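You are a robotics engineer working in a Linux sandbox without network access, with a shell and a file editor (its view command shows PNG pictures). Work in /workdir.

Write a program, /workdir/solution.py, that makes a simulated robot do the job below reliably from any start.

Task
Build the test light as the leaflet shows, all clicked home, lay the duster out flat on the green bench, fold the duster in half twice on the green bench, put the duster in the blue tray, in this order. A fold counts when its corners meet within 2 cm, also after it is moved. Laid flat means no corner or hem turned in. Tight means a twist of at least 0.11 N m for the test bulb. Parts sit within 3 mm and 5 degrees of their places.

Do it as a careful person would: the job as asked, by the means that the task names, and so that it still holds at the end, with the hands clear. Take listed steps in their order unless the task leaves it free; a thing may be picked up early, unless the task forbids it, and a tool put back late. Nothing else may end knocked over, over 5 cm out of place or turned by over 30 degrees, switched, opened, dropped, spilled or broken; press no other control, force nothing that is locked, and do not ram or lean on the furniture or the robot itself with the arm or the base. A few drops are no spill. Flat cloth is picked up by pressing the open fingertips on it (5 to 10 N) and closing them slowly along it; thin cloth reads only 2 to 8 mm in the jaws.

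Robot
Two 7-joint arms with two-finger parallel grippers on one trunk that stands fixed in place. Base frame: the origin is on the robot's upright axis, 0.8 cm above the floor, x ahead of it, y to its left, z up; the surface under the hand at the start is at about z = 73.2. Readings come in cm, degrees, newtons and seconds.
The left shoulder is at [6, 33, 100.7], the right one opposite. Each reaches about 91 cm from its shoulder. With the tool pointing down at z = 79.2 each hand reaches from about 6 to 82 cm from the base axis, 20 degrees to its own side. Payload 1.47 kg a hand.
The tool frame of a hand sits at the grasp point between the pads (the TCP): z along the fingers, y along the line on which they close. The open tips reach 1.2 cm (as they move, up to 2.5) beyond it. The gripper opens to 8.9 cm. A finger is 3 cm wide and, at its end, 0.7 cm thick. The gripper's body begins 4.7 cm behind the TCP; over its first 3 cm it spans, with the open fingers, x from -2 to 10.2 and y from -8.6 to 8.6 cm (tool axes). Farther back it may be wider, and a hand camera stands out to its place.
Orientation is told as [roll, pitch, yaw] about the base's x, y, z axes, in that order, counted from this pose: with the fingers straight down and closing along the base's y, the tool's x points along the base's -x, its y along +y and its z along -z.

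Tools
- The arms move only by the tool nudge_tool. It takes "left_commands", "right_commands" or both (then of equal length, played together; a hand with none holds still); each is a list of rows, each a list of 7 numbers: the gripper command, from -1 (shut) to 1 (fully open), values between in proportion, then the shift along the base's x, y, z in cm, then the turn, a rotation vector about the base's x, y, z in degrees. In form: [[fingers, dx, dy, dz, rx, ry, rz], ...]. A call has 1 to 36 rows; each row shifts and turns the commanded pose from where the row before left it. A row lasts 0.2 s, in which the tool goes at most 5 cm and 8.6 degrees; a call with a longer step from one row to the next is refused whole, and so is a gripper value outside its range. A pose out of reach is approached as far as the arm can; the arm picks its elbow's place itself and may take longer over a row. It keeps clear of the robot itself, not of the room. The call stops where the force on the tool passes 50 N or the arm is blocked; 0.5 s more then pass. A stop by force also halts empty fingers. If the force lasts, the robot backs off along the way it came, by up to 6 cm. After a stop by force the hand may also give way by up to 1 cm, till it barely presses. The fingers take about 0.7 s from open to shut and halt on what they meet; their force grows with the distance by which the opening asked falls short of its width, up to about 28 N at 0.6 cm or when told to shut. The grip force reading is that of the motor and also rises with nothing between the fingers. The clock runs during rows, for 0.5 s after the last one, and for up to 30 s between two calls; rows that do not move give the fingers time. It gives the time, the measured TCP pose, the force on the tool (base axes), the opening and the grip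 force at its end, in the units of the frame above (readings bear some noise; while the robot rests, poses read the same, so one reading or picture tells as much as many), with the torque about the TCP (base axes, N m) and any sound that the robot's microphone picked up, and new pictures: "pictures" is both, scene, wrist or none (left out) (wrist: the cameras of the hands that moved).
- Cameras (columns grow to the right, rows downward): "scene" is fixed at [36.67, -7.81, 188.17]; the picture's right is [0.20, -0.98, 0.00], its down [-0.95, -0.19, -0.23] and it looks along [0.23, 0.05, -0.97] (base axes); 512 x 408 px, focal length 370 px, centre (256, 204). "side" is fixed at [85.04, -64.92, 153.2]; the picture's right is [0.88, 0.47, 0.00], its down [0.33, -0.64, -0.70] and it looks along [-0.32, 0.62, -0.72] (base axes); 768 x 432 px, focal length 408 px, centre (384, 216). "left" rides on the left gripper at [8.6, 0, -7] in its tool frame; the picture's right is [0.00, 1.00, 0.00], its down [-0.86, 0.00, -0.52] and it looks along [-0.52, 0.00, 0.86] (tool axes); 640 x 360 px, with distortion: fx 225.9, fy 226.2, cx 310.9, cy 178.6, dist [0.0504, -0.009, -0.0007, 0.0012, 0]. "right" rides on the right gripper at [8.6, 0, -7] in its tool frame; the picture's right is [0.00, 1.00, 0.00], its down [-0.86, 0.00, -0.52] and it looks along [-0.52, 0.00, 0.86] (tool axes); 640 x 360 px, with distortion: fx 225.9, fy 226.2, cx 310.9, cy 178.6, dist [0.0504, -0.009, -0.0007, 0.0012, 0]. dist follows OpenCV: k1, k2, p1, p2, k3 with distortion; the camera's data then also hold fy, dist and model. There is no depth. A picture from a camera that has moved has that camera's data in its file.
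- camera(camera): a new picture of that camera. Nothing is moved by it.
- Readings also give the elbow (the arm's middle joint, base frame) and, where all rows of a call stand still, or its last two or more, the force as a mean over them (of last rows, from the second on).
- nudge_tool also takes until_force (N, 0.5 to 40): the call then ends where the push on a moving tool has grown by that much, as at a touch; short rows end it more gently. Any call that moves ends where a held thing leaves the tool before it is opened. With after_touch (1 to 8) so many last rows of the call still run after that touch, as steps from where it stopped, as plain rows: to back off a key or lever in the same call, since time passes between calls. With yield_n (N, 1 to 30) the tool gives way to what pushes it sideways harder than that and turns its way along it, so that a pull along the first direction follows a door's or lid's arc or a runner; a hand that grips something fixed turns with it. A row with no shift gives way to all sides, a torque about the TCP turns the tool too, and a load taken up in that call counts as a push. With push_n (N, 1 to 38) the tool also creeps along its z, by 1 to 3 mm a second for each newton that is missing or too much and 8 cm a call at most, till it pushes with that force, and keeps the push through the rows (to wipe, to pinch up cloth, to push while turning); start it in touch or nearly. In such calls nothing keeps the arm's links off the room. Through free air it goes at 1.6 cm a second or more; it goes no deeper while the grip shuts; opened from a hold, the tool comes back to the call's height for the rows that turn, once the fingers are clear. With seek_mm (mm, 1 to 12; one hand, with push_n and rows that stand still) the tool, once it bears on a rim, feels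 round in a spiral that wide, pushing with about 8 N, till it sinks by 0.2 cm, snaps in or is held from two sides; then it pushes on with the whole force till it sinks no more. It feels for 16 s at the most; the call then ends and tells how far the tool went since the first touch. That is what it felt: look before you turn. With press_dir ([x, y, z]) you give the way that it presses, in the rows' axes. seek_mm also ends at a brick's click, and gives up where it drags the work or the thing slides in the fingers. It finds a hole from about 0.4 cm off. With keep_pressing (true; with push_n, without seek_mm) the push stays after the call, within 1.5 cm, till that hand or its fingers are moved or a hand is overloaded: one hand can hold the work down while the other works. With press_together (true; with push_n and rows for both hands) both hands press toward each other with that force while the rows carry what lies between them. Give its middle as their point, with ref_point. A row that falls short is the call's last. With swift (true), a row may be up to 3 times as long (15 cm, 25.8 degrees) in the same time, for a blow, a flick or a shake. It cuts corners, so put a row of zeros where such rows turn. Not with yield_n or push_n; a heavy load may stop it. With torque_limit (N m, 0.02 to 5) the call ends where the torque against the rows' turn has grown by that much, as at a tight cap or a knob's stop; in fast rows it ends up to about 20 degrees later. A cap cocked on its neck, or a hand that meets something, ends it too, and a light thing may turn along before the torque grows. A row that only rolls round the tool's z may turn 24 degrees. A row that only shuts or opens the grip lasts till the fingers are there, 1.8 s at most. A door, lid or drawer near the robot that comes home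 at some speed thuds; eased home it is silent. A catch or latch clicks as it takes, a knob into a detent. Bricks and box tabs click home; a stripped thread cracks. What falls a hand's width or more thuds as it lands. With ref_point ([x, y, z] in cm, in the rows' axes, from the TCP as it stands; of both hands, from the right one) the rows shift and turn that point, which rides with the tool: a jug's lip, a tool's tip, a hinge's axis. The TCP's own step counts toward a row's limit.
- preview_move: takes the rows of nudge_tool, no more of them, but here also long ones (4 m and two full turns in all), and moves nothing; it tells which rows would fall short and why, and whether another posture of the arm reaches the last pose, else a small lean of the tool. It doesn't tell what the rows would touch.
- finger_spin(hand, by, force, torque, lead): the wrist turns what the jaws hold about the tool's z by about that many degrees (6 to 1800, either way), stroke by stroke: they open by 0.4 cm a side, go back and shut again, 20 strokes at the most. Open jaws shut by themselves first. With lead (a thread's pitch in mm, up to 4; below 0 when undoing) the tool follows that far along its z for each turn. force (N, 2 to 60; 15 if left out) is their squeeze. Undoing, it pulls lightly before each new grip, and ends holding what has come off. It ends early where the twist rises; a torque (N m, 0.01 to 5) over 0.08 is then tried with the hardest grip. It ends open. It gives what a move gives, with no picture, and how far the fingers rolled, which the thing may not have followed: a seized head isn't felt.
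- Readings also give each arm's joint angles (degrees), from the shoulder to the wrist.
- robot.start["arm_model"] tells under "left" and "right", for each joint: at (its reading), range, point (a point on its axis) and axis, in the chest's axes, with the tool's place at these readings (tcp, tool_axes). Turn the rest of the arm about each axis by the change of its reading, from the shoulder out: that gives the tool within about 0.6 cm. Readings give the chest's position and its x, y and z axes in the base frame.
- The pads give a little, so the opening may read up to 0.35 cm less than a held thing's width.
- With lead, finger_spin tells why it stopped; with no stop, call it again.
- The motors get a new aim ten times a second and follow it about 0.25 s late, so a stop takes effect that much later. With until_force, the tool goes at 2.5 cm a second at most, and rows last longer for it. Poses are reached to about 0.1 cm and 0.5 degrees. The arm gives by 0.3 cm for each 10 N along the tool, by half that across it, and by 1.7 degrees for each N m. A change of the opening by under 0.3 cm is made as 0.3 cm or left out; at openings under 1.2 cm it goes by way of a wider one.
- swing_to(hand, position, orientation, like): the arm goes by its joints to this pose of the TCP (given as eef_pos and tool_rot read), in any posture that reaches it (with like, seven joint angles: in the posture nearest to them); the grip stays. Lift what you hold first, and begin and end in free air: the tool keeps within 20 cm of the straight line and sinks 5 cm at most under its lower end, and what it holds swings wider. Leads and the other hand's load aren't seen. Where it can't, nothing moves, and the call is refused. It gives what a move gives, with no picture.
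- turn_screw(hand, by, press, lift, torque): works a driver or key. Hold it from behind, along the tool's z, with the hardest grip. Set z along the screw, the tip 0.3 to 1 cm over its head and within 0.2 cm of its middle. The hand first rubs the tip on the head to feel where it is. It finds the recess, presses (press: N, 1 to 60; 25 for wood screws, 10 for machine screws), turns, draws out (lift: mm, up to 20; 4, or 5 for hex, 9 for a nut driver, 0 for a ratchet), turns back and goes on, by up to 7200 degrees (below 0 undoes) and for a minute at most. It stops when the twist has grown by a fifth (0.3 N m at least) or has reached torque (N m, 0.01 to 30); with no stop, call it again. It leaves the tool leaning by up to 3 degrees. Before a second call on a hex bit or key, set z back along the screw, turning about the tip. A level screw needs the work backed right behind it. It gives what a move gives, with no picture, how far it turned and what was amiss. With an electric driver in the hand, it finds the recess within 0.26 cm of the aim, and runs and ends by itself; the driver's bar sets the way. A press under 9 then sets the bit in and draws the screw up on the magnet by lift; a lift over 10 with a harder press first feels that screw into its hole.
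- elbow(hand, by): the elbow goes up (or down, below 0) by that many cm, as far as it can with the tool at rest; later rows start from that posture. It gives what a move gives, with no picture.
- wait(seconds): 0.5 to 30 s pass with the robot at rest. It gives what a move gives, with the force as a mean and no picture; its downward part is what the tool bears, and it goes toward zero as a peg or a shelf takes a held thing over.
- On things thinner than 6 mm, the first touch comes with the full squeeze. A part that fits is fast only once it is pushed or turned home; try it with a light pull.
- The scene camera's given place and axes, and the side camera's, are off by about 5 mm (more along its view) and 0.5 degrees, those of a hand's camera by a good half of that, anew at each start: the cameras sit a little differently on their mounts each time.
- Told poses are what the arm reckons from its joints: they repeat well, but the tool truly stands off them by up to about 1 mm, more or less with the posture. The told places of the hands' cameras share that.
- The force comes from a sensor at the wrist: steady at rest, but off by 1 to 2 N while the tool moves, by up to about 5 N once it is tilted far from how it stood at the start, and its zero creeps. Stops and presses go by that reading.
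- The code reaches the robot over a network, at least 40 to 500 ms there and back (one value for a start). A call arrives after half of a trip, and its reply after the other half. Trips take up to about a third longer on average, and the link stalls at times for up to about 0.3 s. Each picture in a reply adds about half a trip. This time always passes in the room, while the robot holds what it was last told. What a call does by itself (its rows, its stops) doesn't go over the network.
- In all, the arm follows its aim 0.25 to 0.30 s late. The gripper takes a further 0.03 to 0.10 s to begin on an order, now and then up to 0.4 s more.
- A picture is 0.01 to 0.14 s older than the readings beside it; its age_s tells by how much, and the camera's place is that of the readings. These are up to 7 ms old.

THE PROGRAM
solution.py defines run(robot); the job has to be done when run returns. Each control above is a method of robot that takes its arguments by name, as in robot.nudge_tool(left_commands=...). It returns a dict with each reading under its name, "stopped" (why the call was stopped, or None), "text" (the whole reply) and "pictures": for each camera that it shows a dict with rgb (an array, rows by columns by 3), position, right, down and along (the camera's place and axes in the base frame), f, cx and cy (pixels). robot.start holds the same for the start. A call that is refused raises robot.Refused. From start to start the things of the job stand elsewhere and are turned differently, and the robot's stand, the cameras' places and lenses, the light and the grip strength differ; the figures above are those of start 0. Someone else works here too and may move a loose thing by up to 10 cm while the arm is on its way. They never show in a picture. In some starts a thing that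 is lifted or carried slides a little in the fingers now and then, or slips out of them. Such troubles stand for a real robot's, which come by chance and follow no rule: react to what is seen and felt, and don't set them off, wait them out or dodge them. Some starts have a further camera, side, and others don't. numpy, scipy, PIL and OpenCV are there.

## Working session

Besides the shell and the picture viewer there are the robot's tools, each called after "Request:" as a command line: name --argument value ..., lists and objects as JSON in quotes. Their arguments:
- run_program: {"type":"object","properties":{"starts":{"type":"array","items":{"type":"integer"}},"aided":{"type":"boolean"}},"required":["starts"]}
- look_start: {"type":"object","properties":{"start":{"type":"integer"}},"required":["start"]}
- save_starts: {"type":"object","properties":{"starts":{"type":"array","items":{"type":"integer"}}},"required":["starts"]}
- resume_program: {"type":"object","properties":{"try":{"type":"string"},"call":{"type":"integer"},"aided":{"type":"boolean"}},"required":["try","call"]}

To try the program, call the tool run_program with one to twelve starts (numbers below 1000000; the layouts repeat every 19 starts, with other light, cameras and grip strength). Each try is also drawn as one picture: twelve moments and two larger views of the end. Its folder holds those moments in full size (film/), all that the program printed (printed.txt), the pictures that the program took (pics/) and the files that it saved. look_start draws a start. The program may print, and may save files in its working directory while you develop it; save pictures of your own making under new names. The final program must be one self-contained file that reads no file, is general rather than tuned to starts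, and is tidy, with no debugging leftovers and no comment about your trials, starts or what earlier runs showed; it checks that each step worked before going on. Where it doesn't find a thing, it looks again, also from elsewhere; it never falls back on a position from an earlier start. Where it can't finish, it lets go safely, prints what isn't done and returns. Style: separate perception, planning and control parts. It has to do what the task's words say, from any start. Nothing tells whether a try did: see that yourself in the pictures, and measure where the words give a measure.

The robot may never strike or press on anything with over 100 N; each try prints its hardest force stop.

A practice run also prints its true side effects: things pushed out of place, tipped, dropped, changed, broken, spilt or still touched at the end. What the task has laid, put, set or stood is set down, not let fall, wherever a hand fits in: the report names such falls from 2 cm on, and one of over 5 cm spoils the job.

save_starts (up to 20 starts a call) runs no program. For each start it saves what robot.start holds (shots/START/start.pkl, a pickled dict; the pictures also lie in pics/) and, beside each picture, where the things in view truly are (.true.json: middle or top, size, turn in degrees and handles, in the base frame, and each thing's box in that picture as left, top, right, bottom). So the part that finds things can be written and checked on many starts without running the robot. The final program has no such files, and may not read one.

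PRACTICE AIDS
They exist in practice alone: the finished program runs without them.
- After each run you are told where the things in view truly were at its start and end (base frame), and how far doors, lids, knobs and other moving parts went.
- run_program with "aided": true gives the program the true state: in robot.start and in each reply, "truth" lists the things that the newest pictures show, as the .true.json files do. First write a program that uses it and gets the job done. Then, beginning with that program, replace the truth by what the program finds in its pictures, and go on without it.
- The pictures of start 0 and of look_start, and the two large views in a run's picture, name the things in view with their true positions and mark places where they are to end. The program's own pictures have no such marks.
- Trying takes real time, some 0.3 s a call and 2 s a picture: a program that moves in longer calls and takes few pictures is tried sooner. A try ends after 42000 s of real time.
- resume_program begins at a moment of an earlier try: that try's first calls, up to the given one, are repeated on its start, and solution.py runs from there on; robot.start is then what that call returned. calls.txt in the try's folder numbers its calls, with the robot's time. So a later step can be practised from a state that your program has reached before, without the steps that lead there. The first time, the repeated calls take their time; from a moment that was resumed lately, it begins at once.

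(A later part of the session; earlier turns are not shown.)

View /workdir/m.png

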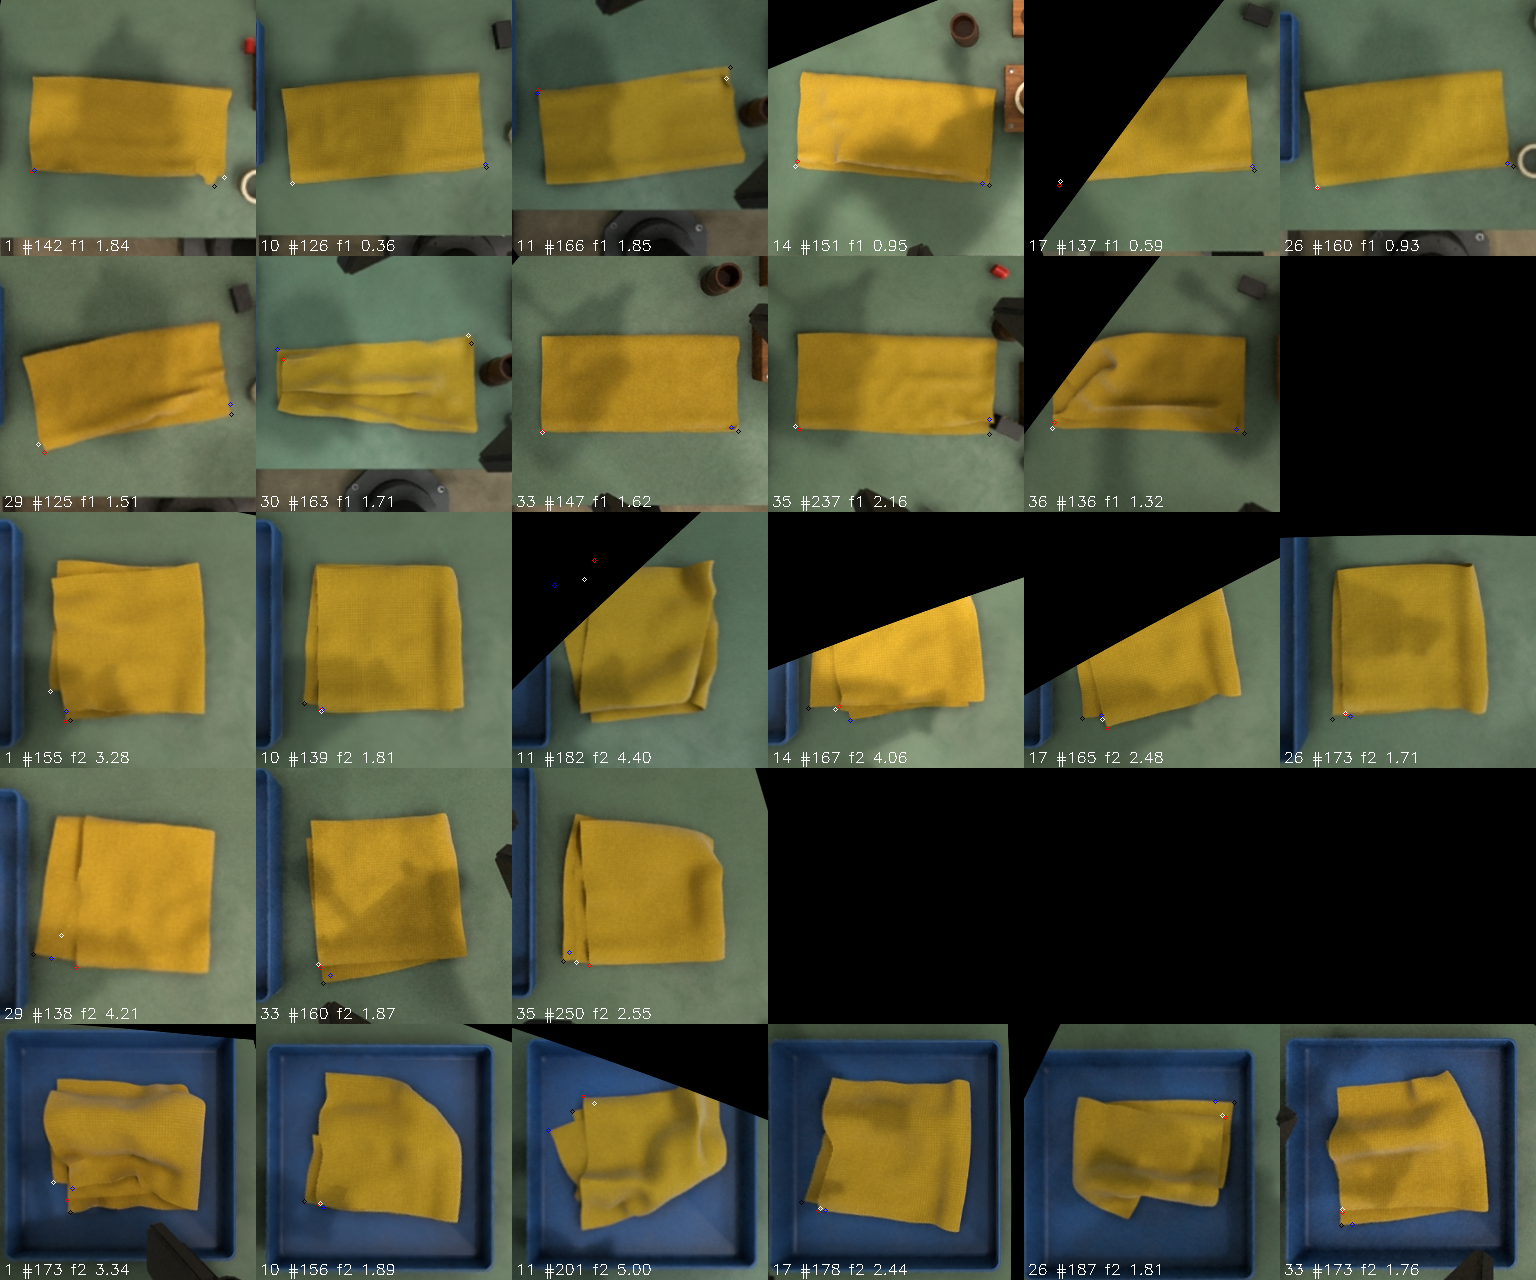

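```bash
cd /workdir
for k in 1 10 11 14 17 26 29 30 33 35 36; do echo "$k $(grep -E ' (lay|laid|hem|down) ' runs/074_start$k/log.txt | head -4 | cut -c6- | sed 's/err.*//; s/#[0-9]* //' | tr -d '\n[](),' | sed 's/  */ /g')"; done; python dev/st.py 074 f0-1
```

```text
1  lay 1. -0.1 85 0 85 14 c8.7 laid al -11.2 -1.1 -1.0 -12.6 ac 13.8 11.2 -13.8 -13.0 z -0.1 10.4 11.4 -0.1 hem off 2.9 1.0 2.1 1.1 down al -2.5 -1.0 -1.3 -2.1 ac 12.8 11.1 -14.1 -14.1 z -0.1 0.0 0.7 -0.1
10  lay 1. 0.1 95 0 95 0 c0.7 laid al -0.4 -0.3 -12.3 -12.4 ac 13.8 -13.6 -14.0 13.3 z 12.0 12.1 0.1 0.1 hem off 2.1 -0.2 2.2 0.0 down al -0.5 -0.1 -2.4 -2.4 ac 13.7 -13.5 -13.7 13.6 z 0.7 0.7 0.1 0.1
11  lay -1. -0.1 98 0 98 0 c0.9 laid al -0.3 -12.0 -11.3 -0.1 ac -13.7 -12.4 14.7 12.9 z 11.9 -0.0 -0.0 12.9 hem off -2.1 -1.5 -2.9 -1.4 down al -0.6 -2.3 -2.1 0.1 ac -13.5 -13.4 13.8 12.7 z 0.5 -0.0 -0.0 1.5
14  lay 1. -0.1 86 0 86 0 c0.5 laid al -0.0 -0.1 -11.9 -11.4 ac 13.2 -13.3 -13.6 13.8 z 12.4 12.3 0.0 0.0 hem off 3.0 0.2 2.4 0.0 down al 0.2 -0.3 -2.8 -1.8 ac 13.3 -13.5 -13.9 13.6 z 0.9 0.9 0.0 0.0
17  lay 1. 0. 94 0 94 0 c0.3 laid al -1.4 0.2 -11.9 -13.1 ac 13.7 -13.2 -14.6 12.6 z 12.0 12.0 0.0 0.0 hem off 1.8 -0.9 2.0 -1.1 down al -1.5 0.2 -2.3 -2.5 ac 13.7 -13.3 -13.7 13.5 z 0.6 0.6 0.0 0.0
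26  lay 1. 0.1 96 0 96 0 c5.3 laid al -0.5 0.3 -13.7 -13.9 ac 13.9 -13.4 -14.3 13.3 z 11.9 12.2 -0.2 -0.2 hem off 0.9 -0.4 0.7 0.0 down al -0.5 0.1 -2.5 -2.6 ac 13.7 -13.2 -14.1 13.5 z 0.5 0.8 -0.2 -0.2
29  lay 1. 0.1 95 0 95 0 c0.7 laid al -0.3 0.4 -11.0 -12.6 ac 13.9 -13.1 -14.8 12.6 z 12.0 12.4 0.0 0.0 hem off 2.1 -0.9 3.1 -0.9 down al -1.0 0.8 -1.9 -2.8 ac 13.9 -13.2 -13.8 13.7 z 0.6 1.1 0.0 0.0
30  lay -1. -0.1 97 0 97 0 c1.1 laid al -0.2 -11.6 -9.4 -0.7 ac -13.0 -12.2 14.8 12.6 z 11.9 -0.1 0.1 12.8 hem off -2.7 -1.5 -4.5 -1.8 down al -1.1 -3.5 -0.4 0.1 ac -13.1 -13.5 13.7 12.5 z 0.5 -0.1 -0.1 1.4
33  lay 1. -0. 87 0 87 0 c0.1 laid al -0.5 -0.1 -12.1 -12.9 ac 13.7 -12.5 -14.2 13.1 z 11.9 13.6 0.1 0.1 hem off 1.4 -0.4 2.4 -0.5 down al -1.3 0.4 -2.1 -2.9 ac 13.6 -12.5 -13.9 13.6 z 0.5 2.1 0.1 0.1
35  lay 1. -0. 87 0 87 0 c7.7 laid al -0.2 -0.4 -12.4 -12.7 ac 13.5 -13.3 -14.6 12.7 z 12.0 11.6 -0.0 -0.0 hem off 1.7 -1.0 1.7 -1.1 down al -0.2 -0.7 -2.8 -2.7 ac 13.6 -13.5 -13.5 13.8 z 0.6 0.8 -0.0 -0.0
36  lay 1. 0. 94 0 94 0 c0.4 laid al -0.9 0.6 -8.9 -9.6 ac 13.1 -12.3 -15.1 12.2 z 11.7 12.9 -0.0 -0.0 hem off 5.2 -0.6 5.0 -1.8 down al -1.4 0.5 -3.6 -1.9 ac 12.5 -12.8 -14.1 12.9 z 0.1 1.5 -0.0 -0.0
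```

View /workdir/m.png

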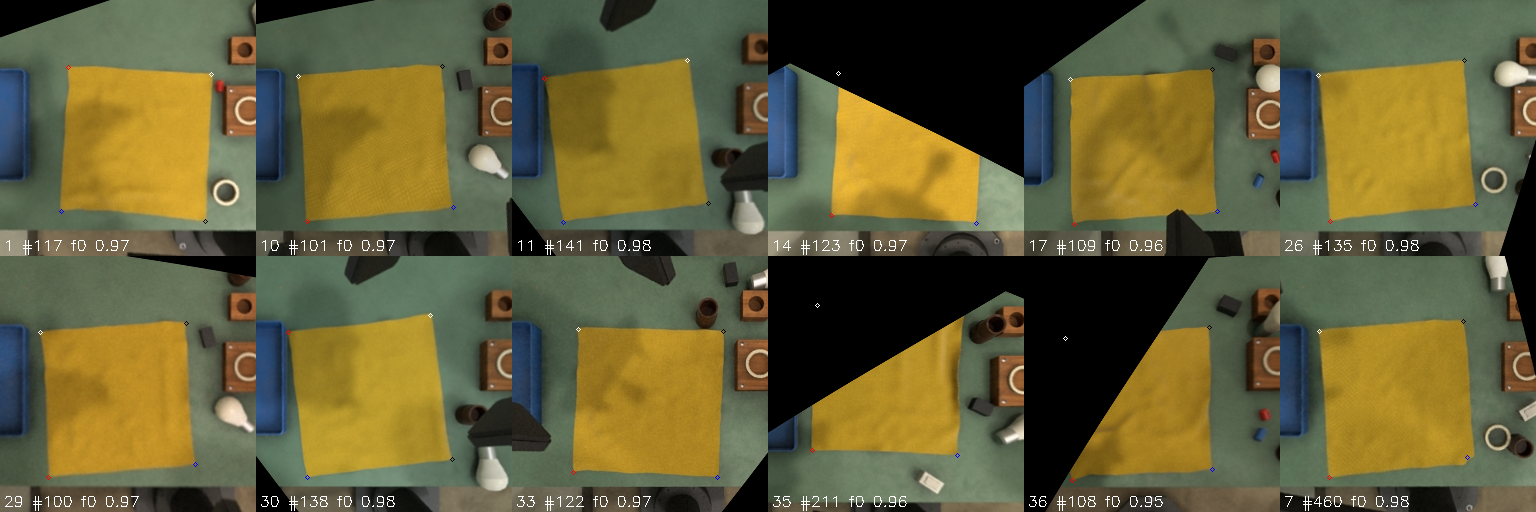

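```bash
cd /workdir && cp -r src /tmp/src_074 && python - <<'E'
import sys; sys.path.insert(0,'dev'); from ed import *
sub('55',"(start + np.arange(18)[:, None])","(start + np.arange(3, 19)[:, None])")
block('55','    hang = DUSTER_SIDE - 2.9','def folding_place','''    hang = DUSTER_SIDE - HEM_INSET - HEM_WIDTH / 2
    way = [(0, hang + 2.8, 0), (0, hang + 1.5, 0), (4, hang - 0.6, 0), (8.2, hang - 3, 0), (18, 12, 0),
           (17.5, 8.3, 0), (14.3, 6.3, 0), (11.3, 3.8, 0), (9.3, 2, 0), (9.9, PRESS_HEIGHT, 0)]
    return easiest(plan_lay(scene, space, hands, held + HEM_INSET * unit(free - held), (0.07, 0.93), unit((free - held).sum(0)),
                            HEM_WIDTH, way, (-1, -4, 2, -7, 5, 8, 11)) for held, free in (corners, corners[::-1]))


''')
sub('10','PRESS_HEIGHT =','HEM_INSET, HEM_WIDTH = 3.3, 4.0\nPRESS_HEIGHT =')
block('60','    def fingers(self, *openings, shift','class Hand:','''    def fingers(self, *openings, slide=(0, 0, 0), **options):
        """Drives the fingers through the openings, a row each. The hands slide by so much for each cm that they open."""
        for hand in self.hands if any(slide) else ():
            hand.commanded = None
        shifts = np.outer(np.diff([self.hands[0].asked, *openings]), slide)
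        return self.play([[hand.row(np.eye(4), pose_of(shift), opening) for hand in self.hands]
                          for opening, shift in zip(openings, shifts)], **options)


''')
block('80','        held = duster.corners()[int','    def find_hem','''        held = duster.corners()[int(lay.along[0] < 0)] + last - first - lay.width / 2 * lay.along
        hem = self.find_hem(team, held, lay.along)
        *over, down = pose_of(at_height(hem - held, 0)) @ lay.stations[7:]
        team.move(*over, down, step=2)
        self.folds, self.last_seen = [lay.along], hem.mean(0) + lay.along * DUSTER_SIDE / 4
        team.fingers(0, 0, *np.linspace(1.3, lay.width + 0.6, 5), slide=at_height(-lay.along / 2, 0), push=F1[0])
        team.move(raised(np.array([hand.pose for hand in team.hands]), 4), step=1.5)

''')
sub('80',"team.fingers(1.3, 2.2, 3, 3, 3, 3, shift=at_height(0.5 * lay.along, 0.3))","team.fingers(1.3, 1.7, 2.1, 2.5, 3, slide=at_height(0.6 * lay.along, 0.35))")
sub('55',"F2, ST =","F1, F2, ST = [5],")
sub('dev/trace.py',"len(a) in (4,6)","len(a)==5")
E
grep -n "shift=" src/7*.py src/8*.py; cat > dev/v.py <<'E'
def vary(k): F2[1]=0.3; F2[0]={1:3,7:4.6,10:3,11:4.6,14:3,17:4.6,20:4.6,26:3,29:4.6,30:3,33:4.6,36:3}[k]
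STOP=2; LIMIT[0]=900
E
./build.sh dev/trace.py dev/x1.py dev/v.py; (python dev/fold0.py 1 3 5 7 & python dev/fold0.py 10 12 14 16; wait) | sort -n
```

```text
1 21s [-3.5  27.25] | 0[0, 21] c8.0 -6 -90[0] c0.2 0[0] c0.1 | 7[0, 21] c9.2 -6 -90[0] c0.4 0[0] c0.2 | -7[0, 21] c7.4 -6 -90[0] c0.3 0[0] c0.2
3 11s [-3.5  27.25] | 0[0, 0] c3.1 -6 -90[0] c0.0 180[0] c8.2 | 7[0, 0] c3.5 -6 -90[0] c0.1 180[0] c8.0 | -7[0, 0] c2.9 -6 -90[0] c0.1 180[0] c8.0
5 1s [-3.5  27.25] | 180[0, 0] c0.7 -6 -90[0] c0.1 180[0] c0.0 | -172[0, 0] c1.4 -6 -90[0] c0.2 180[0] c0.2 | 172[0, 0] c0.4 -6 -90[0] c0.2 180[0] c0.2
7 4s [-3.5  27.25] | 180[0, 0] c2.1 -6 -90[0] c0.3 0[0] c9.2 | -172[0, 0] c2.7 -3 -90[0] c0.4 0[0] c9.1 | 172[0, 0] c1.0 -3 -90[0] c0.4 0[0] c9.1
10 1s [-3.5  27.25] | 0[0, 0] c0.0 0 -90[0] c0.0 0[0] c0.0 | 7[0, 0] c0.1 0 -90[0] c0.1 0[0] c0.1 | -7[0, 0] c0.0 0 -90[0] c0.1 0[0] c0.1
12 4s [-3.5  27.25] | 180[0, 0] c1.7 -3 -90[0] c0.1 0[0] c8.1 | -172[0, 0] c2.6 -6 -90[0] c0.2 0[0] c8.0 | 172[0, 0] c0.9 -6 -90[0] c0.2 0[0] c8.0
14 0s [-3.5  27.25] | 180[0, 0] c0.0 -6 -90[0] c0.0 0[0] c3.2 | -172[0, 0] c0.3 -6 -90[0] c0.1 0[0] c3.0 | -7[0, 0] c0.0 0 -90[0] c0.1 180[0] c2.9
16 22s [-3.5  27.25] | 0[14, 0] c7.2 0 -90[0] c0.4 0[0] c0.4 | NONE | -7[0, 0] c3.0 0 -90[0] c0.5 0[0] c0.5
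```

Request:
run_program --starts '[1,7,10,11,14,17,20,26,29,30,33,36]' --aided true

```text
start 1: the program ran to its end; ended at 339 s after 152 calls; force stops 0; side effects: none; picture: runs/075_start1/film.png
truly, at the start (base frame, cm): skirt ring middle [32.5, 29.6, 75.0], turned 155.0 degrees; bulb holder middle [39.8, 10.4, 76.1], turned 42.0 degrees; test bulb middle [64.1, 24.6, 75.9], turned -124.0 degrees; switch module middle [37.6, 18.4, 75.2], turned -50.0 degrees; fuse bridge middle [62.9, 5.2, 74.8], turned -92.0 degrees; pilot neon middle [51.8, 34.4, 74.8], turned 148.0 degrees; probe terminal middle [70.4, 7.7, 74.8], turned -98.0 degrees; duster middle [41.4, 54.1, 75.7], its own corners [[33.3, 58.2, 74.1], [37.4, 51.0, 74.2], [43.9, 49.3, 77.6], [49.5, 61.7, 74.3]], 31% lying open; green bench top [61.6, 4.1, 74.1], turned -86.0 degrees; blue tray top [41.5, 76.4, 74.5], turned -86.0 degrees; solder reel middle [49.0, -8.8, 78.4], turned -86.0 degrees; folded beige shorts middle [45.9, -11.6, 76.5], turned -85.0 degrees; folded beige shorts middle [44.2, -13.2, 74.8], turned -87.0 degrees; red tape middle [43.1, -17.7, 78.2], turned -86.0 degrees; dish middle [67.9, -13.5, 75.2], turned -86.0 degrees; blue tray middle [41.5, 76.4, 75.5], turned -86.0 degrees
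truly, at the end (base frame, cm): skirt ring middle [32.5, 29.6, 75.0], turned 155.0 degrees; bulb holder middle [39.8, 10.4, 76.1], turned 42.0 degrees; test bulb middle [64.1, 24.6, 75.9], turned -124.0 degrees; switch module middle [37.6, 18.4, 75.2], turned -50.0 degrees; fuse bridge middle [62.9, 5.2, 74.8], turned -92.0 degrees; pilot neon middle [50.9, 31.7, 74.8], turned 94.0 degrees; probe terminal middle [70.4, 7.7, 74.8], turned -98.0 degrees; duster middle [42.5, 56.7, 74.7], its own corners [[35.4, 63.4, 74.2], [36.2, 60.0, 74.5], [33.3, 58.8, 74.2], [35.5, 63.0, 74.1]], 26% lying open; green bench top [61.6, 4.1, 74.1], turned -86.0 degrees; blue tray top [41.5, 76.4, 74.5], turned -86.0 degrees; red tape middle [43.1, -17.7, 78.2], turned -86.0 degrees; blue tray middle [41.5, 76.4, 75.5], turned -86.0 degrees; solder reel middle [49.0, -8.8, 78.4], turned -86.0 degrees; folded beige shorts middle [45.9, -11.6, 76.5], turned -85.0 degrees; folded beige shorts middle [44.2, -13.2, 74.8], turned -87.0 degrees; dish middle [67.9, -13.5, 75.2], turned -86.0 degrees

start 7: the program ran to its end; ended at 679 s after 351 calls; force stops 1, the hardest at 56 N; side effects: none; picture: runs/075_start7/film.png
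truly, at the start (base frame, cm): skirt ring middle [37.2, 1.5, 74.5], turned 119.0 degrees; bulb holder middle [36.5, -6.6, 75.6], turned 66.0 degrees; test bulb middle [56.5, -0.3, 75.5], turned -125.0 degrees; switch module middle [43.1, -7.6, 74.8], turned 42.0 degrees; fuse bridge middle [68.3, -15.0, 74.3], turned 59.0 degrees; pilot neon middle [60.3, -22.5, 74.3], turned -152.0 degrees; probe terminal middle [60.8, -13.8, 74.3], turned -110.0 degrees; duster middle [45.6, 19.7, 75.5], its own corners [[35.0, 22.8, 73.7], [42.5, 15.8, 73.7], [50.0, 7.5, 74.9], [48.8, 27.8, 73.8]], 32% lying open; green bench top [67.4, -26.0, 73.6], turned -79.0 degrees; blue tray top [39.1, 43.4, 74.0], turned -79.0 degrees; solder reel middle [56.4, -40.3, 77.9], turned -79.0 degrees; folded beige shorts middle [53.7, -43.4, 76.0], turned -78.0 degrees; folded beige shorts middle [52.1, -45.2, 74.4], turned -81.0 degrees; red tape middle [51.6, -49.8, 77.8], turned -79.0 degrees; dish middle [75.7, -42.7, 74.7], turned -79.0 degrees; blue tray middle [39.1, 43.4, 75.0], turned -79.0 degrees
truly, at the end (base frame, cm): skirt ring middle [37.9, -2.7, 74.5], turned 159.0 degrees; bulb holder middle [36.5, -6.6, 75.6], turned 66.0 degrees; test bulb middle [51.3, 2.2, 75.5], turned -107.0 degrees; switch module middle [43.1, -7.6, 74.8], turned 42.0 degrees; fuse bridge middle [68.3, -15.0, 74.3], turned 59.0 degrees; pilot neon middle [60.3, -22.5, 74.3], turned -152.0 degrees; probe terminal middle [60.8, -13.8, 74.3], turned -110.0 degrees; duster middle [44.3, 22.7, 74.7], its own corners [[51.1, 29.4, 73.8], [48.8, 29.0, 73.7], [47.9, 27.9, 73.7], [43.7, 30.0, 75.6]], 22% lying open; green bench top [67.4, -26.0, 73.6], turned -79.0 degrees; blue tray top [39.1, 43.4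, 74.0], turned -79.0 degrees; red tape middle [51.6, -49.8, 77.8], turned -79.0 degrees; folded beige shorts middle [53.7, -43.4, 76.0], turned -78.0 degrees; solder reel middle [56.4, -40.3, 77.9], turned -79.0 degrees; folded beige shorts middle [52.1, -45.2, 74.4], turned -81.0 degrees; blue tray middle [39.1, 43.4, 75.0], turned -79.0 degrees; dish middle [75.7, -42.7, 74.7], turned -79.0 degrees
The duster: stopped in row 3 (left hand): the force on the tool passed its limit at 56 N (the readings are from after the stop); the commanded pose is now the measured one; looking again.

start 10: the program ran to its end; ended at 295 s after 137 calls; force stops 0; side effects: none; picture: runs/075_start10/film.png
truly, at the start (base frame, cm): skirt ring middle [42.9, -14.4, 73.9], turned -165.0 degrees; bulb holder middle [73.3, -5.7, 75.0], turned 55.0 degrees; test bulb middle [46.6, 0.5, 75.0], turned 160.0 degrees; switch module middle [69.5, -13.2, 74.2], turned 115.0 degrees; fuse bridge middle [62.4, 3.1, 73.7], turned 36.0 degrees; pilot neon middle [49.5, -9.0, 73.7], turned 156.0 degrees; probe terminal middle [60.5, -23.7, 73.7], turned 92.0 degrees; duster middle [54.9, 20.9, 74.7], its own corners [[49.1, 29.4, 73.1], [50.1, 19.6, 73.2], [55.7, 14.1, 75.4], [60.2, 25.5, 73.1]], 30% lying open; green bench top [65.2, -29.4, 73.0], turned -98.0 degrees; blue tray top [61.2, 45.5, 73.4], turned -98.0 degrees; solder reel middle [50.1, -39.3, 77.4], turned -98.0 degrees; folded beige shorts middle [46.5, -41.3, 75.4], turned -97.0 degrees; folded beige shorts middle [44.5, -42.5, 73.8], turned -100.0 degrees; leaflet middle [89.4, -8.0, 86.3], turned -93.0 degrees; red tape middle [42.4, -46.7, 77.2], turned -98.0 degrees; dish middle [67.5, -47.9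, 74.1], turned -98.0 degrees
truly, at the end (base frame, cm): skirt ring middle [42.9, -14.4, 73.9], turned -165.0 degrees; bulb holder middle [73.3, -5.7, 75.0], turned 55.0 degrees; test bulb middle [47.9, -1.4, 75.0], turned -60.0 degrees; switch module middle [69.5, -13.2, 74.2], turned 115.0 degrees; fuse bridge middle [63.4, 0.9, 73.7], turned -16.0 degrees; pilot neon middle [49.5, -9.0, 73.7], turned 156.0 degrees; probe terminal middle [60.5, -23.7, 73.7], turned 92.0 degrees; duster middle [57.3, 29.4, 74.3], its own corners [[55.9, 32.5, 73.6], [55.1, 32.2, 73.5], [65.4, 23.0, 73.1], [49.7, 29.4, 73.1]], 28% lying open; green bench top [65.2, -29.4, 73.0], turned -98.0 degrees; blue tray top [61.2, 45.5, 73.4], turned -98.0 degrees; red tape middle [42.4, -46.7, 77.2], turned -98.0 degrees; folded beige shorts middle [46.5, -41.3, 75.4], turned -97.0 degrees; solder reel middle [50.1, -39.3, 77.4], turned -98.0 degrees; folded beige shorts middle [44.5, -42.5, 73.8], turned -100.0 degrees; blue tray middle [61.2, 45.5, 74.4], turned -98.0 degrees; dish middle [67.5, -47.9, 74.1], turned -98.0 degrees

start 11: the program ran to its end; ended at 244 s after 141 calls; force stops 0; side effects: none; picture: runs/075_start11/film.png
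truly, at the start (base frame, cm): skirt ring middle [35.9, -21.2, 75.3], turned 96.0 degrees; bulb holder middle [44.4, -2.1, 76.4], turned -153.0 degrees; test bulb middle [34.5, -3.5, 76.4], turned 70.0 degrees; switch module middle [68.8, -32.8, 75.6], turned 175.0 degrees; fuse bridge middle [61.7, -29.8, 75.1], turned 31.0 degrees; pilot neon middle [65.5, -24.1, 75.1], turned 109.0 degrees; probe terminal middle [40.8, -16.2, 75.1], turned 130.0 degrees; duster middle [57.9, 16.5, 75.9], its own corners [[50.1, 24.4, 75.3], [51.9, 14.6, 74.6], [54.8, 2.4, 76.8], [66.1, 21.0, 74.5]], 36% lying open; green bench top [59.5, -35.9, 74.4], turned -101.0 degrees; blue tray top [59.2, 39.1, 74.8], turned -101.0 degrees; solder reel middle [43.9, -45.1, 78.8], turned -101.0 degrees; folded beige shorts middle [40.2, -46.9, 76.8], turned -100.0 degrees; folded beige shorts middle [38.0, -48.0, 75.2], turned -103.0 degrees; red tape middle [35.8, -52.1, 78.6], turned -101.0 degrees
truly, at the end (base frame, cm): skirt ring middle [35.9, -21.2, 75.3], turned 96.0 degrees; bulb holder middle [44.4, -2.1, 76.4], turned -153.0 degrees; test bulb middle [34.5, -3.5, 76.4], turned 70.0 degrees; switch module middle [68.8, -32.8, 75.6], turned 175.0 degrees; fuse bridge middle [61.7, -29.8, 75.1], turned 31.0 degrees; pilot neon middle [65.5, -24.1, 75.1], turned 109.0 degrees; probe terminal middle [40.8, -16.2, 75.1], turned 130.0 degrees; duster middle [52.9, 20.4, 75.5], its own corners [[47.7, 26.1, 74.7], [52.9, 17.7, 74.5], [46.4, 26.5, 74.5], [46.2, 27.1, 74.6]], 23% lying open; green bench top [59.5, -35.9, 74.4], turned -101.0 degrees; blue tray top [59.2, 39.1, 74.8], turned -101.0 degrees; red tape middle [35.8, -52.1, 78.6], turned -101.0 degrees; blue tray middle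 [59.2, 39.1, 75.8], turned -101.0 degrees; solder reel middle [43.9, -45.1, 78.8], turned -101.0 degrees; folded beige shorts middle [40.2, -46.9, 76.8], turned -100.0 degrees; folded beige shorts middle [38.0, -48.0, 75.2], turned -103.0 degrees; dish middle [60.8, -54.6, 75.5], turned -101.0 degrees

start 14: the program ran to its end; ended at 304 s after 158 calls; force stops 0; side effects: none; picture: runs/075_start14/film.png
truly, at the start (base frame, cm): skirt ring middle [37.0, -24.7, 75.6], turned 80.0 degrees; bulb holder middle [64.5, -8.6, 76.7], turned -143.0 degrees; test bulb middle [70.1, -20.8, 76.6], turned 147.0 degrees; switch module middle [44.7, -21.5, 75.9], turned -136.0 degrees; fuse bridge middle [71.9, -13.7, 75.4], turned -174.0 degrees; pilot neon middle [58.8, -35.2, 75.4], turned -47.0 degrees; probe terminal middle [67.3, -30.9, 75.4], turned -88.0 degrees; duster middle [55.6, 7.5, 76.3], its own corners [[47.0, 13.5, 74.8], [50.4, 4.1, 74.8], [54.2, -4.2, 76.1], [63.9, 14.2, 74.8]], 32% lying open; green bench top [65.5, -41.6, 74.7], turned -94.0 degrees; blue tray top [55.8, 32.8, 75.1], turned -94.0 degrees; solder reel middle [51.2, -52.6, 79.1], turned -94.0 degrees; folded beige shorts middle [47.7, -55.0, 77.2], turned -93.0 degrees; folded beige shorts middle [45.8, -56.3, 75.5], turned -95.0 degrees; red tape middle [44.1, -60.6, 78.9], turned -94.0 degrees; dish middle [69.2, -59.9, 75.8], turned -94.0 degrees; blue tray middle [55.8, 32.8, 76.1], turned -94.0 degrees
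truly, at the end (base frame, cm): skirt ring middle [37.0, -24.7, 75.6], turned 80.0 degrees; bulb holder middle [64.5, -8.6, 76.7], turned -143.0 degrees; test bulb middle [70.1, -20.8, 76.6], turned 147.0 degrees; switch module middle [44.7, -21.5, 75.9], turned -136.0 degrees; fuse bridge middle [71.9, -13.7, 75.4], turned -174.0 degrees; pilot neon middle [58.8, -35.2, 75.4], turned -47.0 degrees; probe terminal middle [67.3, -30.9, 75.4], turned -88.0 degrees; duster middle [53.2, 13.8, 75.6], its own corners [[51.6, 19.0, 76.0], [50.0, 18.2, 75.0], [45.1, 19.8, 74.8], [45.6, 19.7, 74.9]], 25% lying open; green bench top [65.5, -41.6, 74.7], turned -94.0 degrees; blue tray top [55.8, 32.8, 75.1], turned -94.0 degrees; red tape middle [44.1, -60.6, 78.9], turned -94.0 degrees; blue tray middle [55.8, 32.8, 76.1], turned -94.0 degrees; folded beige shorts middle [47.7, -55.0, 77.2], turned -93.0 degrees; folded beige shorts middle [45.8, -56.3, 75.5], turned -95.0 degrees; solder reel middle [51.2, -52.6, 79.1], turned -94.0 degrees
The duster: there is no room to drag it; looking again.

start 17: the program ran to its end; ended at 279 s after 147 calls; force stops 0; side effects: none; picture: runs/075_start17/film.png
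truly, at the start (base frame, cm): skirt ring middle [47.5, -20.7, 75.0], turned -105.0 degrees; bulb holder middle [44.0, -10.1, 76.1], turned 86.0 degrees; test bulb middle [66.4, -5.6, 78.0], turned -78.0 degrees; switch module middle [49.1, -14.3, 75.2], turned -2.0 degrees; fuse bridge middle [70.8, 1.2, 74.8], turned 74.0 degrees; pilot neon middle [49.3, -0.8, 74.8], turned -160.0 degrees; probe terminal middle [47.4, -4.8, 74.8], turned -27.0 degrees; duster middle [58.9, 19.4, 75.6], its own corners [[50.6, 23.6, 74.1], [56.0, 15.1, 74.2], [63.3, 19.4, 76.8], [64.8, 29.7, 74.2]], 29% lying open; green bench top [72.4, -30.2, 74.1], turned -90.0 degrees; blue tray top [57.7, 43.3, 74.5], turned -90.0 degrees; solder reel middle [58.9, -42.2, 78.4], turned -90.0 degrees; folded beige shorts middle [55.6, -44.7, 76.5], turned -89.0 degrees; folded beige shorts middle [53.8, -46.2, 74.8], turned -92.0 degrees; red tape middle [52.4, -50.7, 78.2], turned -90.0 degrees; blue tray middle [57.7, 43.3, 75.5], turned -90.0 degrees
truly, at the end (base frame, cm): skirt ring middle [47.5, -20.7, 75.0], turned -105.0 degrees; bulb holder middle [44.0, -10.1, 76.1], turned 86.0 degrees; test bulb middle [66.4, -5.6, 78.0], turned -78.0 degrees; switch module middle [49.1, -14.3, 75.2], turned -2.0 degrees; fuse bridge middle [71.7, 0.6, 74.8], turned 77.0 degrees; pilot neon middle [50.7, -4.8, 74.8], turned 110.0 degrees; probe terminal middle [47.4, -4.8, 74.8], turned -27.0 degrees; duster middle [56.8, 24.3, 75.0], its own corners [[51.2, 29.9, 74.5], [53.3, 26.8, 75.4], [50.0, 31.1, 74.1], [49.8, 29.8, 74.2]], 25% lying open; green bench top [72.4, -30.2, 74.1], turned -90.0 degrees; blue tray top [57.7, 43.3, 74.5], turned -90.0 degrees; red tape middle [52.4, -50.7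, 78.2], turned -90.0 degrees; blue tray middle [57.7, 43.3, 75.5], turned -90.0 degrees; folded beige shorts middle [55.6, -44.7, 76.5], turned -89.0 degrees; folded beige shorts middle [53.8, -46.2, 74.8], turned -92.0 degrees; solder reel middle [58.9, -42.2, 78.4], turned -90.0 degrees

start 20: the program ran to its end; ended at 346 s after 151 calls; force stops 0; side effects: none; picture: runs/075_start20/film.png
truly, at the start (base frame, cm): skirt ring middle [32.5, 29.6, 75.4], turned 155.0 degrees; bulb holder middle [39.8, 10.4, 76.5], turned 42.0 degrees; test bulb middle [64.1, 24.6, 76.4], turned -124.0 degrees; switch module middle [37.6, 18.4, 75.6], turned -50.0 degrees; fuse bridge middle [62.9, 5.2, 75.2], turned -92.0 degrees; pilot neon middle [51.8, 34.4, 75.2], turned 148.0 degrees; probe terminal middle [70.4, 7.7, 75.2], turned -98.0 degrees; duster middle [41.4, 54.1, 76.1], its own corners [[33.3, 58.2, 74.6], [37.4, 51.0, 74.6], [43.9, 49.3, 78.1], [49.5, 61.7, 74.8]], 31% lying open; green bench top [61.6, 4.1, 74.5], turned -86.0 degrees; blue tray top [41.5, 76.4, 74.9], turned -86.0 degrees; solder reel middle [49.0, -8.8, 78.8], turned -86.0 degrees; folded beige shorts middle [45.9, -11.6, 76.9], turned -85.0 degrees; folded beige shorts middle [44.2, -13.2, 75.3], turned -87.0 degrees; red tape middle [43.1, -17.7, 78.7], turned -86.0 degrees
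truly, at the end (base frame, cm): skirt ring middle [32.5, 29.6, 75.4], turned 155.0 degrees; bulb holder middle [39.8, 10.4, 76.5], turned 42.0 degrees; test bulb middle [64.1, 24.6, 76.4], turned -124.0 degrees; switch module middle [37.6, 18.4, 75.6], turned -50.0 degrees; fuse bridge middle [62.9, 5.2, 75.2], turned -92.0 degrees; pilot neon middle [51.3, 31.7, 75.2], turned 94.0 degrees; probe terminal middle [70.4, 7.7, 75.2], turned -98.0 degrees; duster middle [42.0, 57.8, 75.2], its own corners [[32.3, 60.9, 74.6], [33.8, 59.6, 74.8], [36.2, 63.6, 74.6], [34.5, 63.2, 74.6]], 26% lying open; green bench top [61.6, 4.1, 74.5], turned -86.0 degrees; blue tray top [41.5, 76.4, 74.9], turned -86.0 degrees; blue tray middle [41.5, 76.4, 75.9], turned -86.0 degrees; red tape middle [43.1, -17.7, 78.7], turned -86.0 degrees; solder reel middle [49.0, -8.8, 78.8], turned -86.0 degrees; folded beige shorts middle [45.9, -11.6, 76.9], turned -85.0 degrees; folded beige shorts middle [44.2, -13.2, 75.3], turned -87.0 degrees; dish middle [67.9, -13.5, 75.6], turned -86.0 degrees

start 26: the program ran to its end; ended at 304 s after 153 calls; force stops 0; side effects: none; picture: runs/075_start26/film.png
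truly, at the start (base frame, cm): skirt ring middle [47.0, 3.4, 75.6], turned 119.0 degrees; bulb holder middle [46.3, -4.8, 76.7], turned 66.0 degrees; test bulb middle [66.3, 1.5, 76.5], turned -125.0 degrees; switch module middle [52.9, -5.7, 75.8], turned 42.0 degrees; fuse bridge middle [78.1, -13.1, 75.4], turned 59.0 degrees; pilot neon middle [70.1, -20.6, 75.4], turned -152.0 degrees; probe terminal middle [70.7, -11.9, 75.4], turned -110.0 degrees; duster middle [55.4, 21.6, 76.5], its own corners [[44.8, 24.7, 74.8], [52.3, 17.6, 74.8], [59.9, 9.3, 75.9], [58.6, 29.7, 74.8]], 32% lying open; green bench top [77.3, -24.1, 74.7], turned -79.0 degrees; blue tray top [48.9, 45.3, 75.1], turned -79.0 degrees; solder reel middle [66.2, -38.4, 79.0], turned -79.0 degrees; folded beige shorts middle [63.5, -41.6, 77.1], turned -78.0 degrees; folded beige shorts middle [61.9, -43.4, 75.4], turned -81.0 degrees; red tape middle [61.4, -48.0, 78.8], turned -79.0 degrees; blue tray middle [48.9, 45.3, 76.1], turned -79.0 degrees
truly, at the end (base frame, cm): skirt ring middle [47.0, 3.4, 75.6], turned 119.0 degrees; bulb holder middle [46.3, -4.8, 76.7], turned 66.0 degrees; test bulb middle [66.3, 1.5, 76.5], turned -125.0 degrees; switch module middle [52.9, -5.7, 75.8], turned 42.0 degrees; fuse bridge middle [78.1, -13.1, 75.4], turned 59.0 degrees; pilot neon middle [70.1, -20.6, 75.4], turned -152.0 degrees; probe terminal middle [70.7, -11.9, 75.4], turned -110.0 degrees; duster middle [52.3, 24.9, 75.3], its own corners [[43.8, 28.6, 74.9], [50.5, 27.1, 74.8], [43.0, 28.6, 74.7], [43.0, 28.6, 74.8]], 26% lying open; green bench top [77.3, -24.1, 74.7], turned -79.0 degrees; blue tray top [48.9, 45.3, 75.1], turned -79.0 degrees; red tape middle [61.4, -48.0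, 78.8], turned -79.0 degrees; blue tray middle [48.9, 45.3, 76.1], turned -79.0 degrees; folded beige shorts middle [63.5, -41.6, 77.1], turned -78.0 degrees; folded beige shorts middle [61.9, -43.4, 75.4], turned -81.0 degrees; solder reel middle [66.2, -38.4, 79.0], turned -79.0 degrees; leaflet middle [92.0, 7.4, 87.9], turned -76.0 degrees

start 29: the program ran to its end; ended at 220 s after 135 calls; force stops 0; side effects: none; picture: runs/075_start29/film.png
truly, at the start (base frame, cm): skirt ring middle [42.9, -14.4, 73.9], turned -165.0 degrees; bulb holder middle [73.3, -5.7, 75.0], turned 55.0 degrees; test bulb middle [46.6, 0.5, 74.9], turned 160.0 degrees; switch module middle [69.5, -13.2, 74.2], turned 115.0 degrees; fuse bridge middle [62.4, 3.1, 73.7], turned 36.0 degrees; pilot neon middle [49.5, -9.0, 73.7], turned 156.0 degrees; probe terminal middle [60.5, -23.7, 73.7], turned 92.0 degrees; duster middle [54.9, 20.9, 74.7], its own corners [[49.1, 29.4, 73.1], [50.1, 19.6, 73.2], [55.7, 14.1, 75.4], [60.2, 25.5, 73.1]], 30% lying open; green bench top [65.2, -29.4, 73.0], turned -98.0 degrees; blue tray top [61.2, 45.5, 73.4], turned -98.0 degrees; solder reel middle [50.1, -39.3, 77.3], turned -98.0 degrees; folded beige shorts middle [46.5, -41.3, 75.4], turned -97.0 degrees; folded beige shorts middle [44.5, -42.5, 73.8], turned -100.0 degrees; red tape middle [42.4, -46.7, 77.2], turned -98.0 degrees
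truly, at the end (base frame, cm): skirt ring middle [42.9, -14.4, 73.9], turned -165.0 degrees; bulb holder middle [73.3, -5.7, 75.0], turned 55.0 degrees; test bulb middle [48.2, -1.0, 74.9], turned -63.0 degrees; switch module middle [69.5, -13.2, 74.2], turned 115.0 degrees; fuse bridge middle [62.8, 1.8, 73.7], turned 10.0 degrees; pilot neon middle [49.5, -9.0, 73.7], turned 156.0 degrees; probe terminal middle [60.5, -23.7, 73.7], turned 92.0 degrees; duster middle [56.9, 26.2, 74.0], its own corners [[54.1, 33.2, 73.3], [54.1, 31.1, 73.6], [49.1, 31.4, 73.1], [50.2, 31.7, 73.2]], 23% lying open; green bench top [65.2, -29.4, 73.0], turned -98.0 degrees; blue tray top [61.2, 45.5, 73.4], turned -98.0 degrees; red tape middle [42.4, -46.7, 77.2], turned -98.0 degrees; blue tray middle [61.2, 45.5, 74.4], turned -98.0 degrees; folded beige shorts middle [46.5, -41.3, 75.4], turned -97.0 degrees; solder reel middle [50.1, -39.3, 77.3], turned -98.0 degrees; folded beige shorts middle [44.5, -42.5, 73.8], turned -100.0 degrees; dish middle [67.5, -47.9, 74.1], turned -98.0 degrees

start 30: the program ran to its end; ended at 277 s after 161 calls; force stops 0; side effects: none; picture: runs/075_start30/film.png
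truly, at the start (base frame, cm): skirt ring middle [35.9, -21.2, 75.0], turned 96.0 degrees; bulb holder middle [44.4, -2.1, 76.1], turned -153.0 degrees; test bulb middle [34.5, -3.5, 76.0], turned 70.0 degrees; switch module middle [68.8, -32.8, 75.2], turned 175.0 degrees; fuse bridge middle [61.7, -29.8, 74.8], turned 31.0 degrees; pilot neon middle [65.5, -24.1, 74.8], turned 109.0 degrees; probe terminal middle [40.8, -16.2, 74.8], turned 130.0 degrees; duster middle [57.9, 16.5, 75.6], its own corners [[50.1, 24.4, 75.0], [51.9, 14.6, 74.2], [54.8, 2.4, 76.5], [66.1, 21.0, 74.2]], 36% lying open; green bench top [59.5, -35.9, 74.1], turned -101.0 degrees; blue tray top [59.2, 39.1, 74.5], turned -101.0 degrees; solder reel middle [43.9, -45.1, 78.4], turned -101.0 degrees; folded beige shorts middle [40.2, -46.9, 76.5], turned -100.0 degrees; folded beige shorts middle [38.0, -48.0, 74.8], turned -103.0 degrees; red tape middle [35.8, -52.1, 78.3], turned -101.0 degrees; blue tray middle [59.2, 39.1, 75.5], turned -101.0 degrees
truly, at the end (base frame, cm): skirt ring middle [35.9, -21.2, 75.0], turned 96.0 degrees; bulb holder middle [44.4, -2.1, 76.1], turned -153.0 degrees; test bulb middle [34.5, -3.5, 76.0], turned 70.0 degrees; switch module middle [68.8, -32.8, 75.2], turned 175.0 degrees; fuse bridge middle [61.7, -29.8, 74.8], turned 31.0 degrees; pilot neon middle [65.5, -24.1, 74.8], turned 109.0 degrees; probe terminal middle [40.8, -16.2, 74.8], turned 130.0 degrees; duster middle [54.2, 21.5, 75.0], its own corners [[47.4, 26.3, 74.2], [53.3, 26.6, 75.1], [44.2, 25.6, 74.4], [49.6, 28.7, 74.2]], 27% lying open; green bench top [59.5, -35.9, 74.1], turned -101.0 degrees; blue tray top [59.2, 39.1, 74.5], turned -101.0 degrees; red tape middle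 [35.8, -52.1, 78.3], turned -101.0 degrees; solder reel middle [43.9, -45.1, 78.4], turned -101.0 degrees; folded beige shorts middle [40.2, -46.9, 76.5], turned -100.0 degrees; folded beige shorts middle [38.0, -48.0, 74.8], turned -103.0 degrees; blue tray middle [59.2, 39.1, 75.5], turned -101.0 degrees; dish middle [60.8, -54.6, 75.2], turned -101.0 degrees

start 33: the program ran to its end; ended at 279 s after 157 calls; force stops 0; side effects: none; picture: runs/075_start33/film.png
truly, at the start (base frame, cm): skirt ring middle [37.0, -24.7, 75.1], turned 80.0 degrees; bulb holder middle [64.5, -8.6, 76.2], turned -143.0 degrees; test bulb middle [70.1, -20.8, 76.1], turned 147.0 degrees; switch module middle [44.7, -21.5, 75.4], turned -136.0 degrees; fuse bridge middle [71.9, -13.7, 74.9], turned -174.0 degrees; pilot neon middle [58.7, -35.2, 74.9], turned -47.0 degrees; probe terminal middle [67.3, -30.9, 74.9], turned -88.0 degrees; duster middle [55.6, 7.5, 75.8], its own corners [[47.0, 13.5, 74.3], [50.4, 4.1, 74.3], [54.2, -4.2, 75.6], [63.9, 14.2, 74.3]], 32% lying open; green bench top [65.5, -41.6, 74.2], turned -94.0 degrees; blue tray top [55.8, 32.8, 74.6], turned -94.0 degrees; blue tray middle [55.8, 32.8, 75.6], turned -94.0 degrees; solder reel middle [51.2, -52.6, 78.6], turned -94.0 degrees; folded beige shorts middle [47.7, -55.0, 76.7], turned -93.0 degrees; folded beige shorts middle [45.8, -56.3, 75.0], turned -95.0 degrees; red tape middle [44.1, -60.6, 78.4], turned -94.0 degrees
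truly, at the end (base frame, cm): skirt ring middle [37.0, -24.7, 75.1], turned 80.0 degrees; bulb holder middle [64.5, -8.6, 76.2], turned -143.0 degrees; test bulb middle [70.1, -20.8, 76.1], turned 147.0 degrees; switch module middle [41.4, -17.1, 75.4], turned -137.0 degrees; fuse bridge middle [71.9, -13.7, 74.9], turned -174.0 degrees; pilot neon middle [58.7, -35.2, 74.9], turned -47.0 degrees; probe terminal middle [67.3, -30.9, 74.9], turned -88.0 degrees; duster middle [54.0, 12.7, 75.0], its own corners [[48.7, 19.7, 74.5], [49.1, 17.0, 74.3], [46.8, 19.6, 74.5], [49.2, 20.6, 74.3]], 25% lying open; green bench top [65.5, -41.6, 74.2], turned -94.0 degrees; blue tray top [55.8, 32.8, 74.6], turned -94.0 degrees; red tape middle [44.1, -60.6, 78.4], turned -94.0 degrees; folded beige shorts middle [47.7, -55.0, 76.7], turned -93.0 degrees; solder reel middle [51.2, -52.6, 78.6], turned -94.0 degrees; blue tray middle [55.8, 32.8, 75.6], turned -94.0 degrees; folded beige shorts middle [45.8, -56.3, 75.0], turned -95.0 degrees; dish middle [69.2, -59.9, 75.3], turned -94.0 degrees
The duster: there is no room to drag it; looking again.

start 36: the program ran to its end; ended at 279 s after 144 calls; force stops 0; side effects: none; picture: runs/075_start36/film.png
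truly, at the start (base frame, cm): skirt ring middle [47.5, -20.7, 75.0], turned -105.0 degrees; bulb holder middle [44.0, -10.1, 76.1], turned 86.0 degrees; test bulb middle [66.4, -5.6, 78.0], turned -78.0 degrees; switch module middle [49.1, -14.3, 75.2], turned -2.0 degrees; fuse bridge middle [70.8, 1.2, 74.8], turned 74.0 degrees; pilot neon middle [49.3, -0.8, 74.8], turned -160.0 degrees; probe terminal middle [47.4, -4.8, 74.8], turned -27.0 degrees; duster middle [58.9, 19.4, 75.6], its own corners [[50.6, 23.6, 74.1], [56.0, 15.1, 74.2], [63.3, 19.4, 76.9], [64.8, 29.7, 74.2]], 29% lying open; green bench top [72.4, -30.2, 74.1], turned -90.0 degrees; blue tray top [57.7, 43.3, 74.5], turned -90.0 degrees; blue tray middle [57.7, 43.3, 75.5], turned -90.0 degrees; solder reel middle [58.9, -42.2, 78.4], turned -90.0 degrees; folded beige shorts middle [55.6, -44.7, 76.5], turned -89.0 degrees; folded beige shorts middle [53.8, -46.2, 74.8], turned -92.0 degrees; red tape middle [52.4, -50.7, 78.2], turned -90.0 degrees
truly, at the end (base frame, cm): skirt ring middle [47.5, -20.7, 75.0], turned -105.0 degrees; bulb holder middle [44.0, -10.1, 76.1], turned 86.0 degrees; test bulb middle [66.4, -5.6, 78.0], turned -78.0 degrees; switch module middle [49.1, -14.3, 75.2], turned -2.0 degrees; fuse bridge middle [71.0, 1.1, 74.8], turned 70.0 degrees; pilot neon middle [53.4, -11.8, 74.8], turned 111.0 degrees; probe terminal middle [47.4, -4.8, 74.8], turned -27.0 degrees; duster middle [57.1, 24.2, 74.7], its own corners [[54.9, 30.0, 74.9], [51.7, 27.9, 74.1], [47.0, 29.1, 74.1], [49.9, 29.7, 74.3]], 30% lying open; green bench top [72.4, -30.2, 74.1], turned -90.0 degrees; blue tray top [57.7, 43.3, 74.5], turned -90.0 degrees; red tape middle [52.4, -50.7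, 78.2], turned -90.0 degrees; blue tray middle [57.7, 43.3, 75.5], turned -90.0 degrees; folded beige shorts middle [55.6, -44.7, 76.5], turned -89.0 degrees; folded beige shorts middle [53.8, -46.2, 74.8], turned -92.0 degrees; solder reel middle [58.9, -42.2, 78.4], turned -90.0 degrees
```

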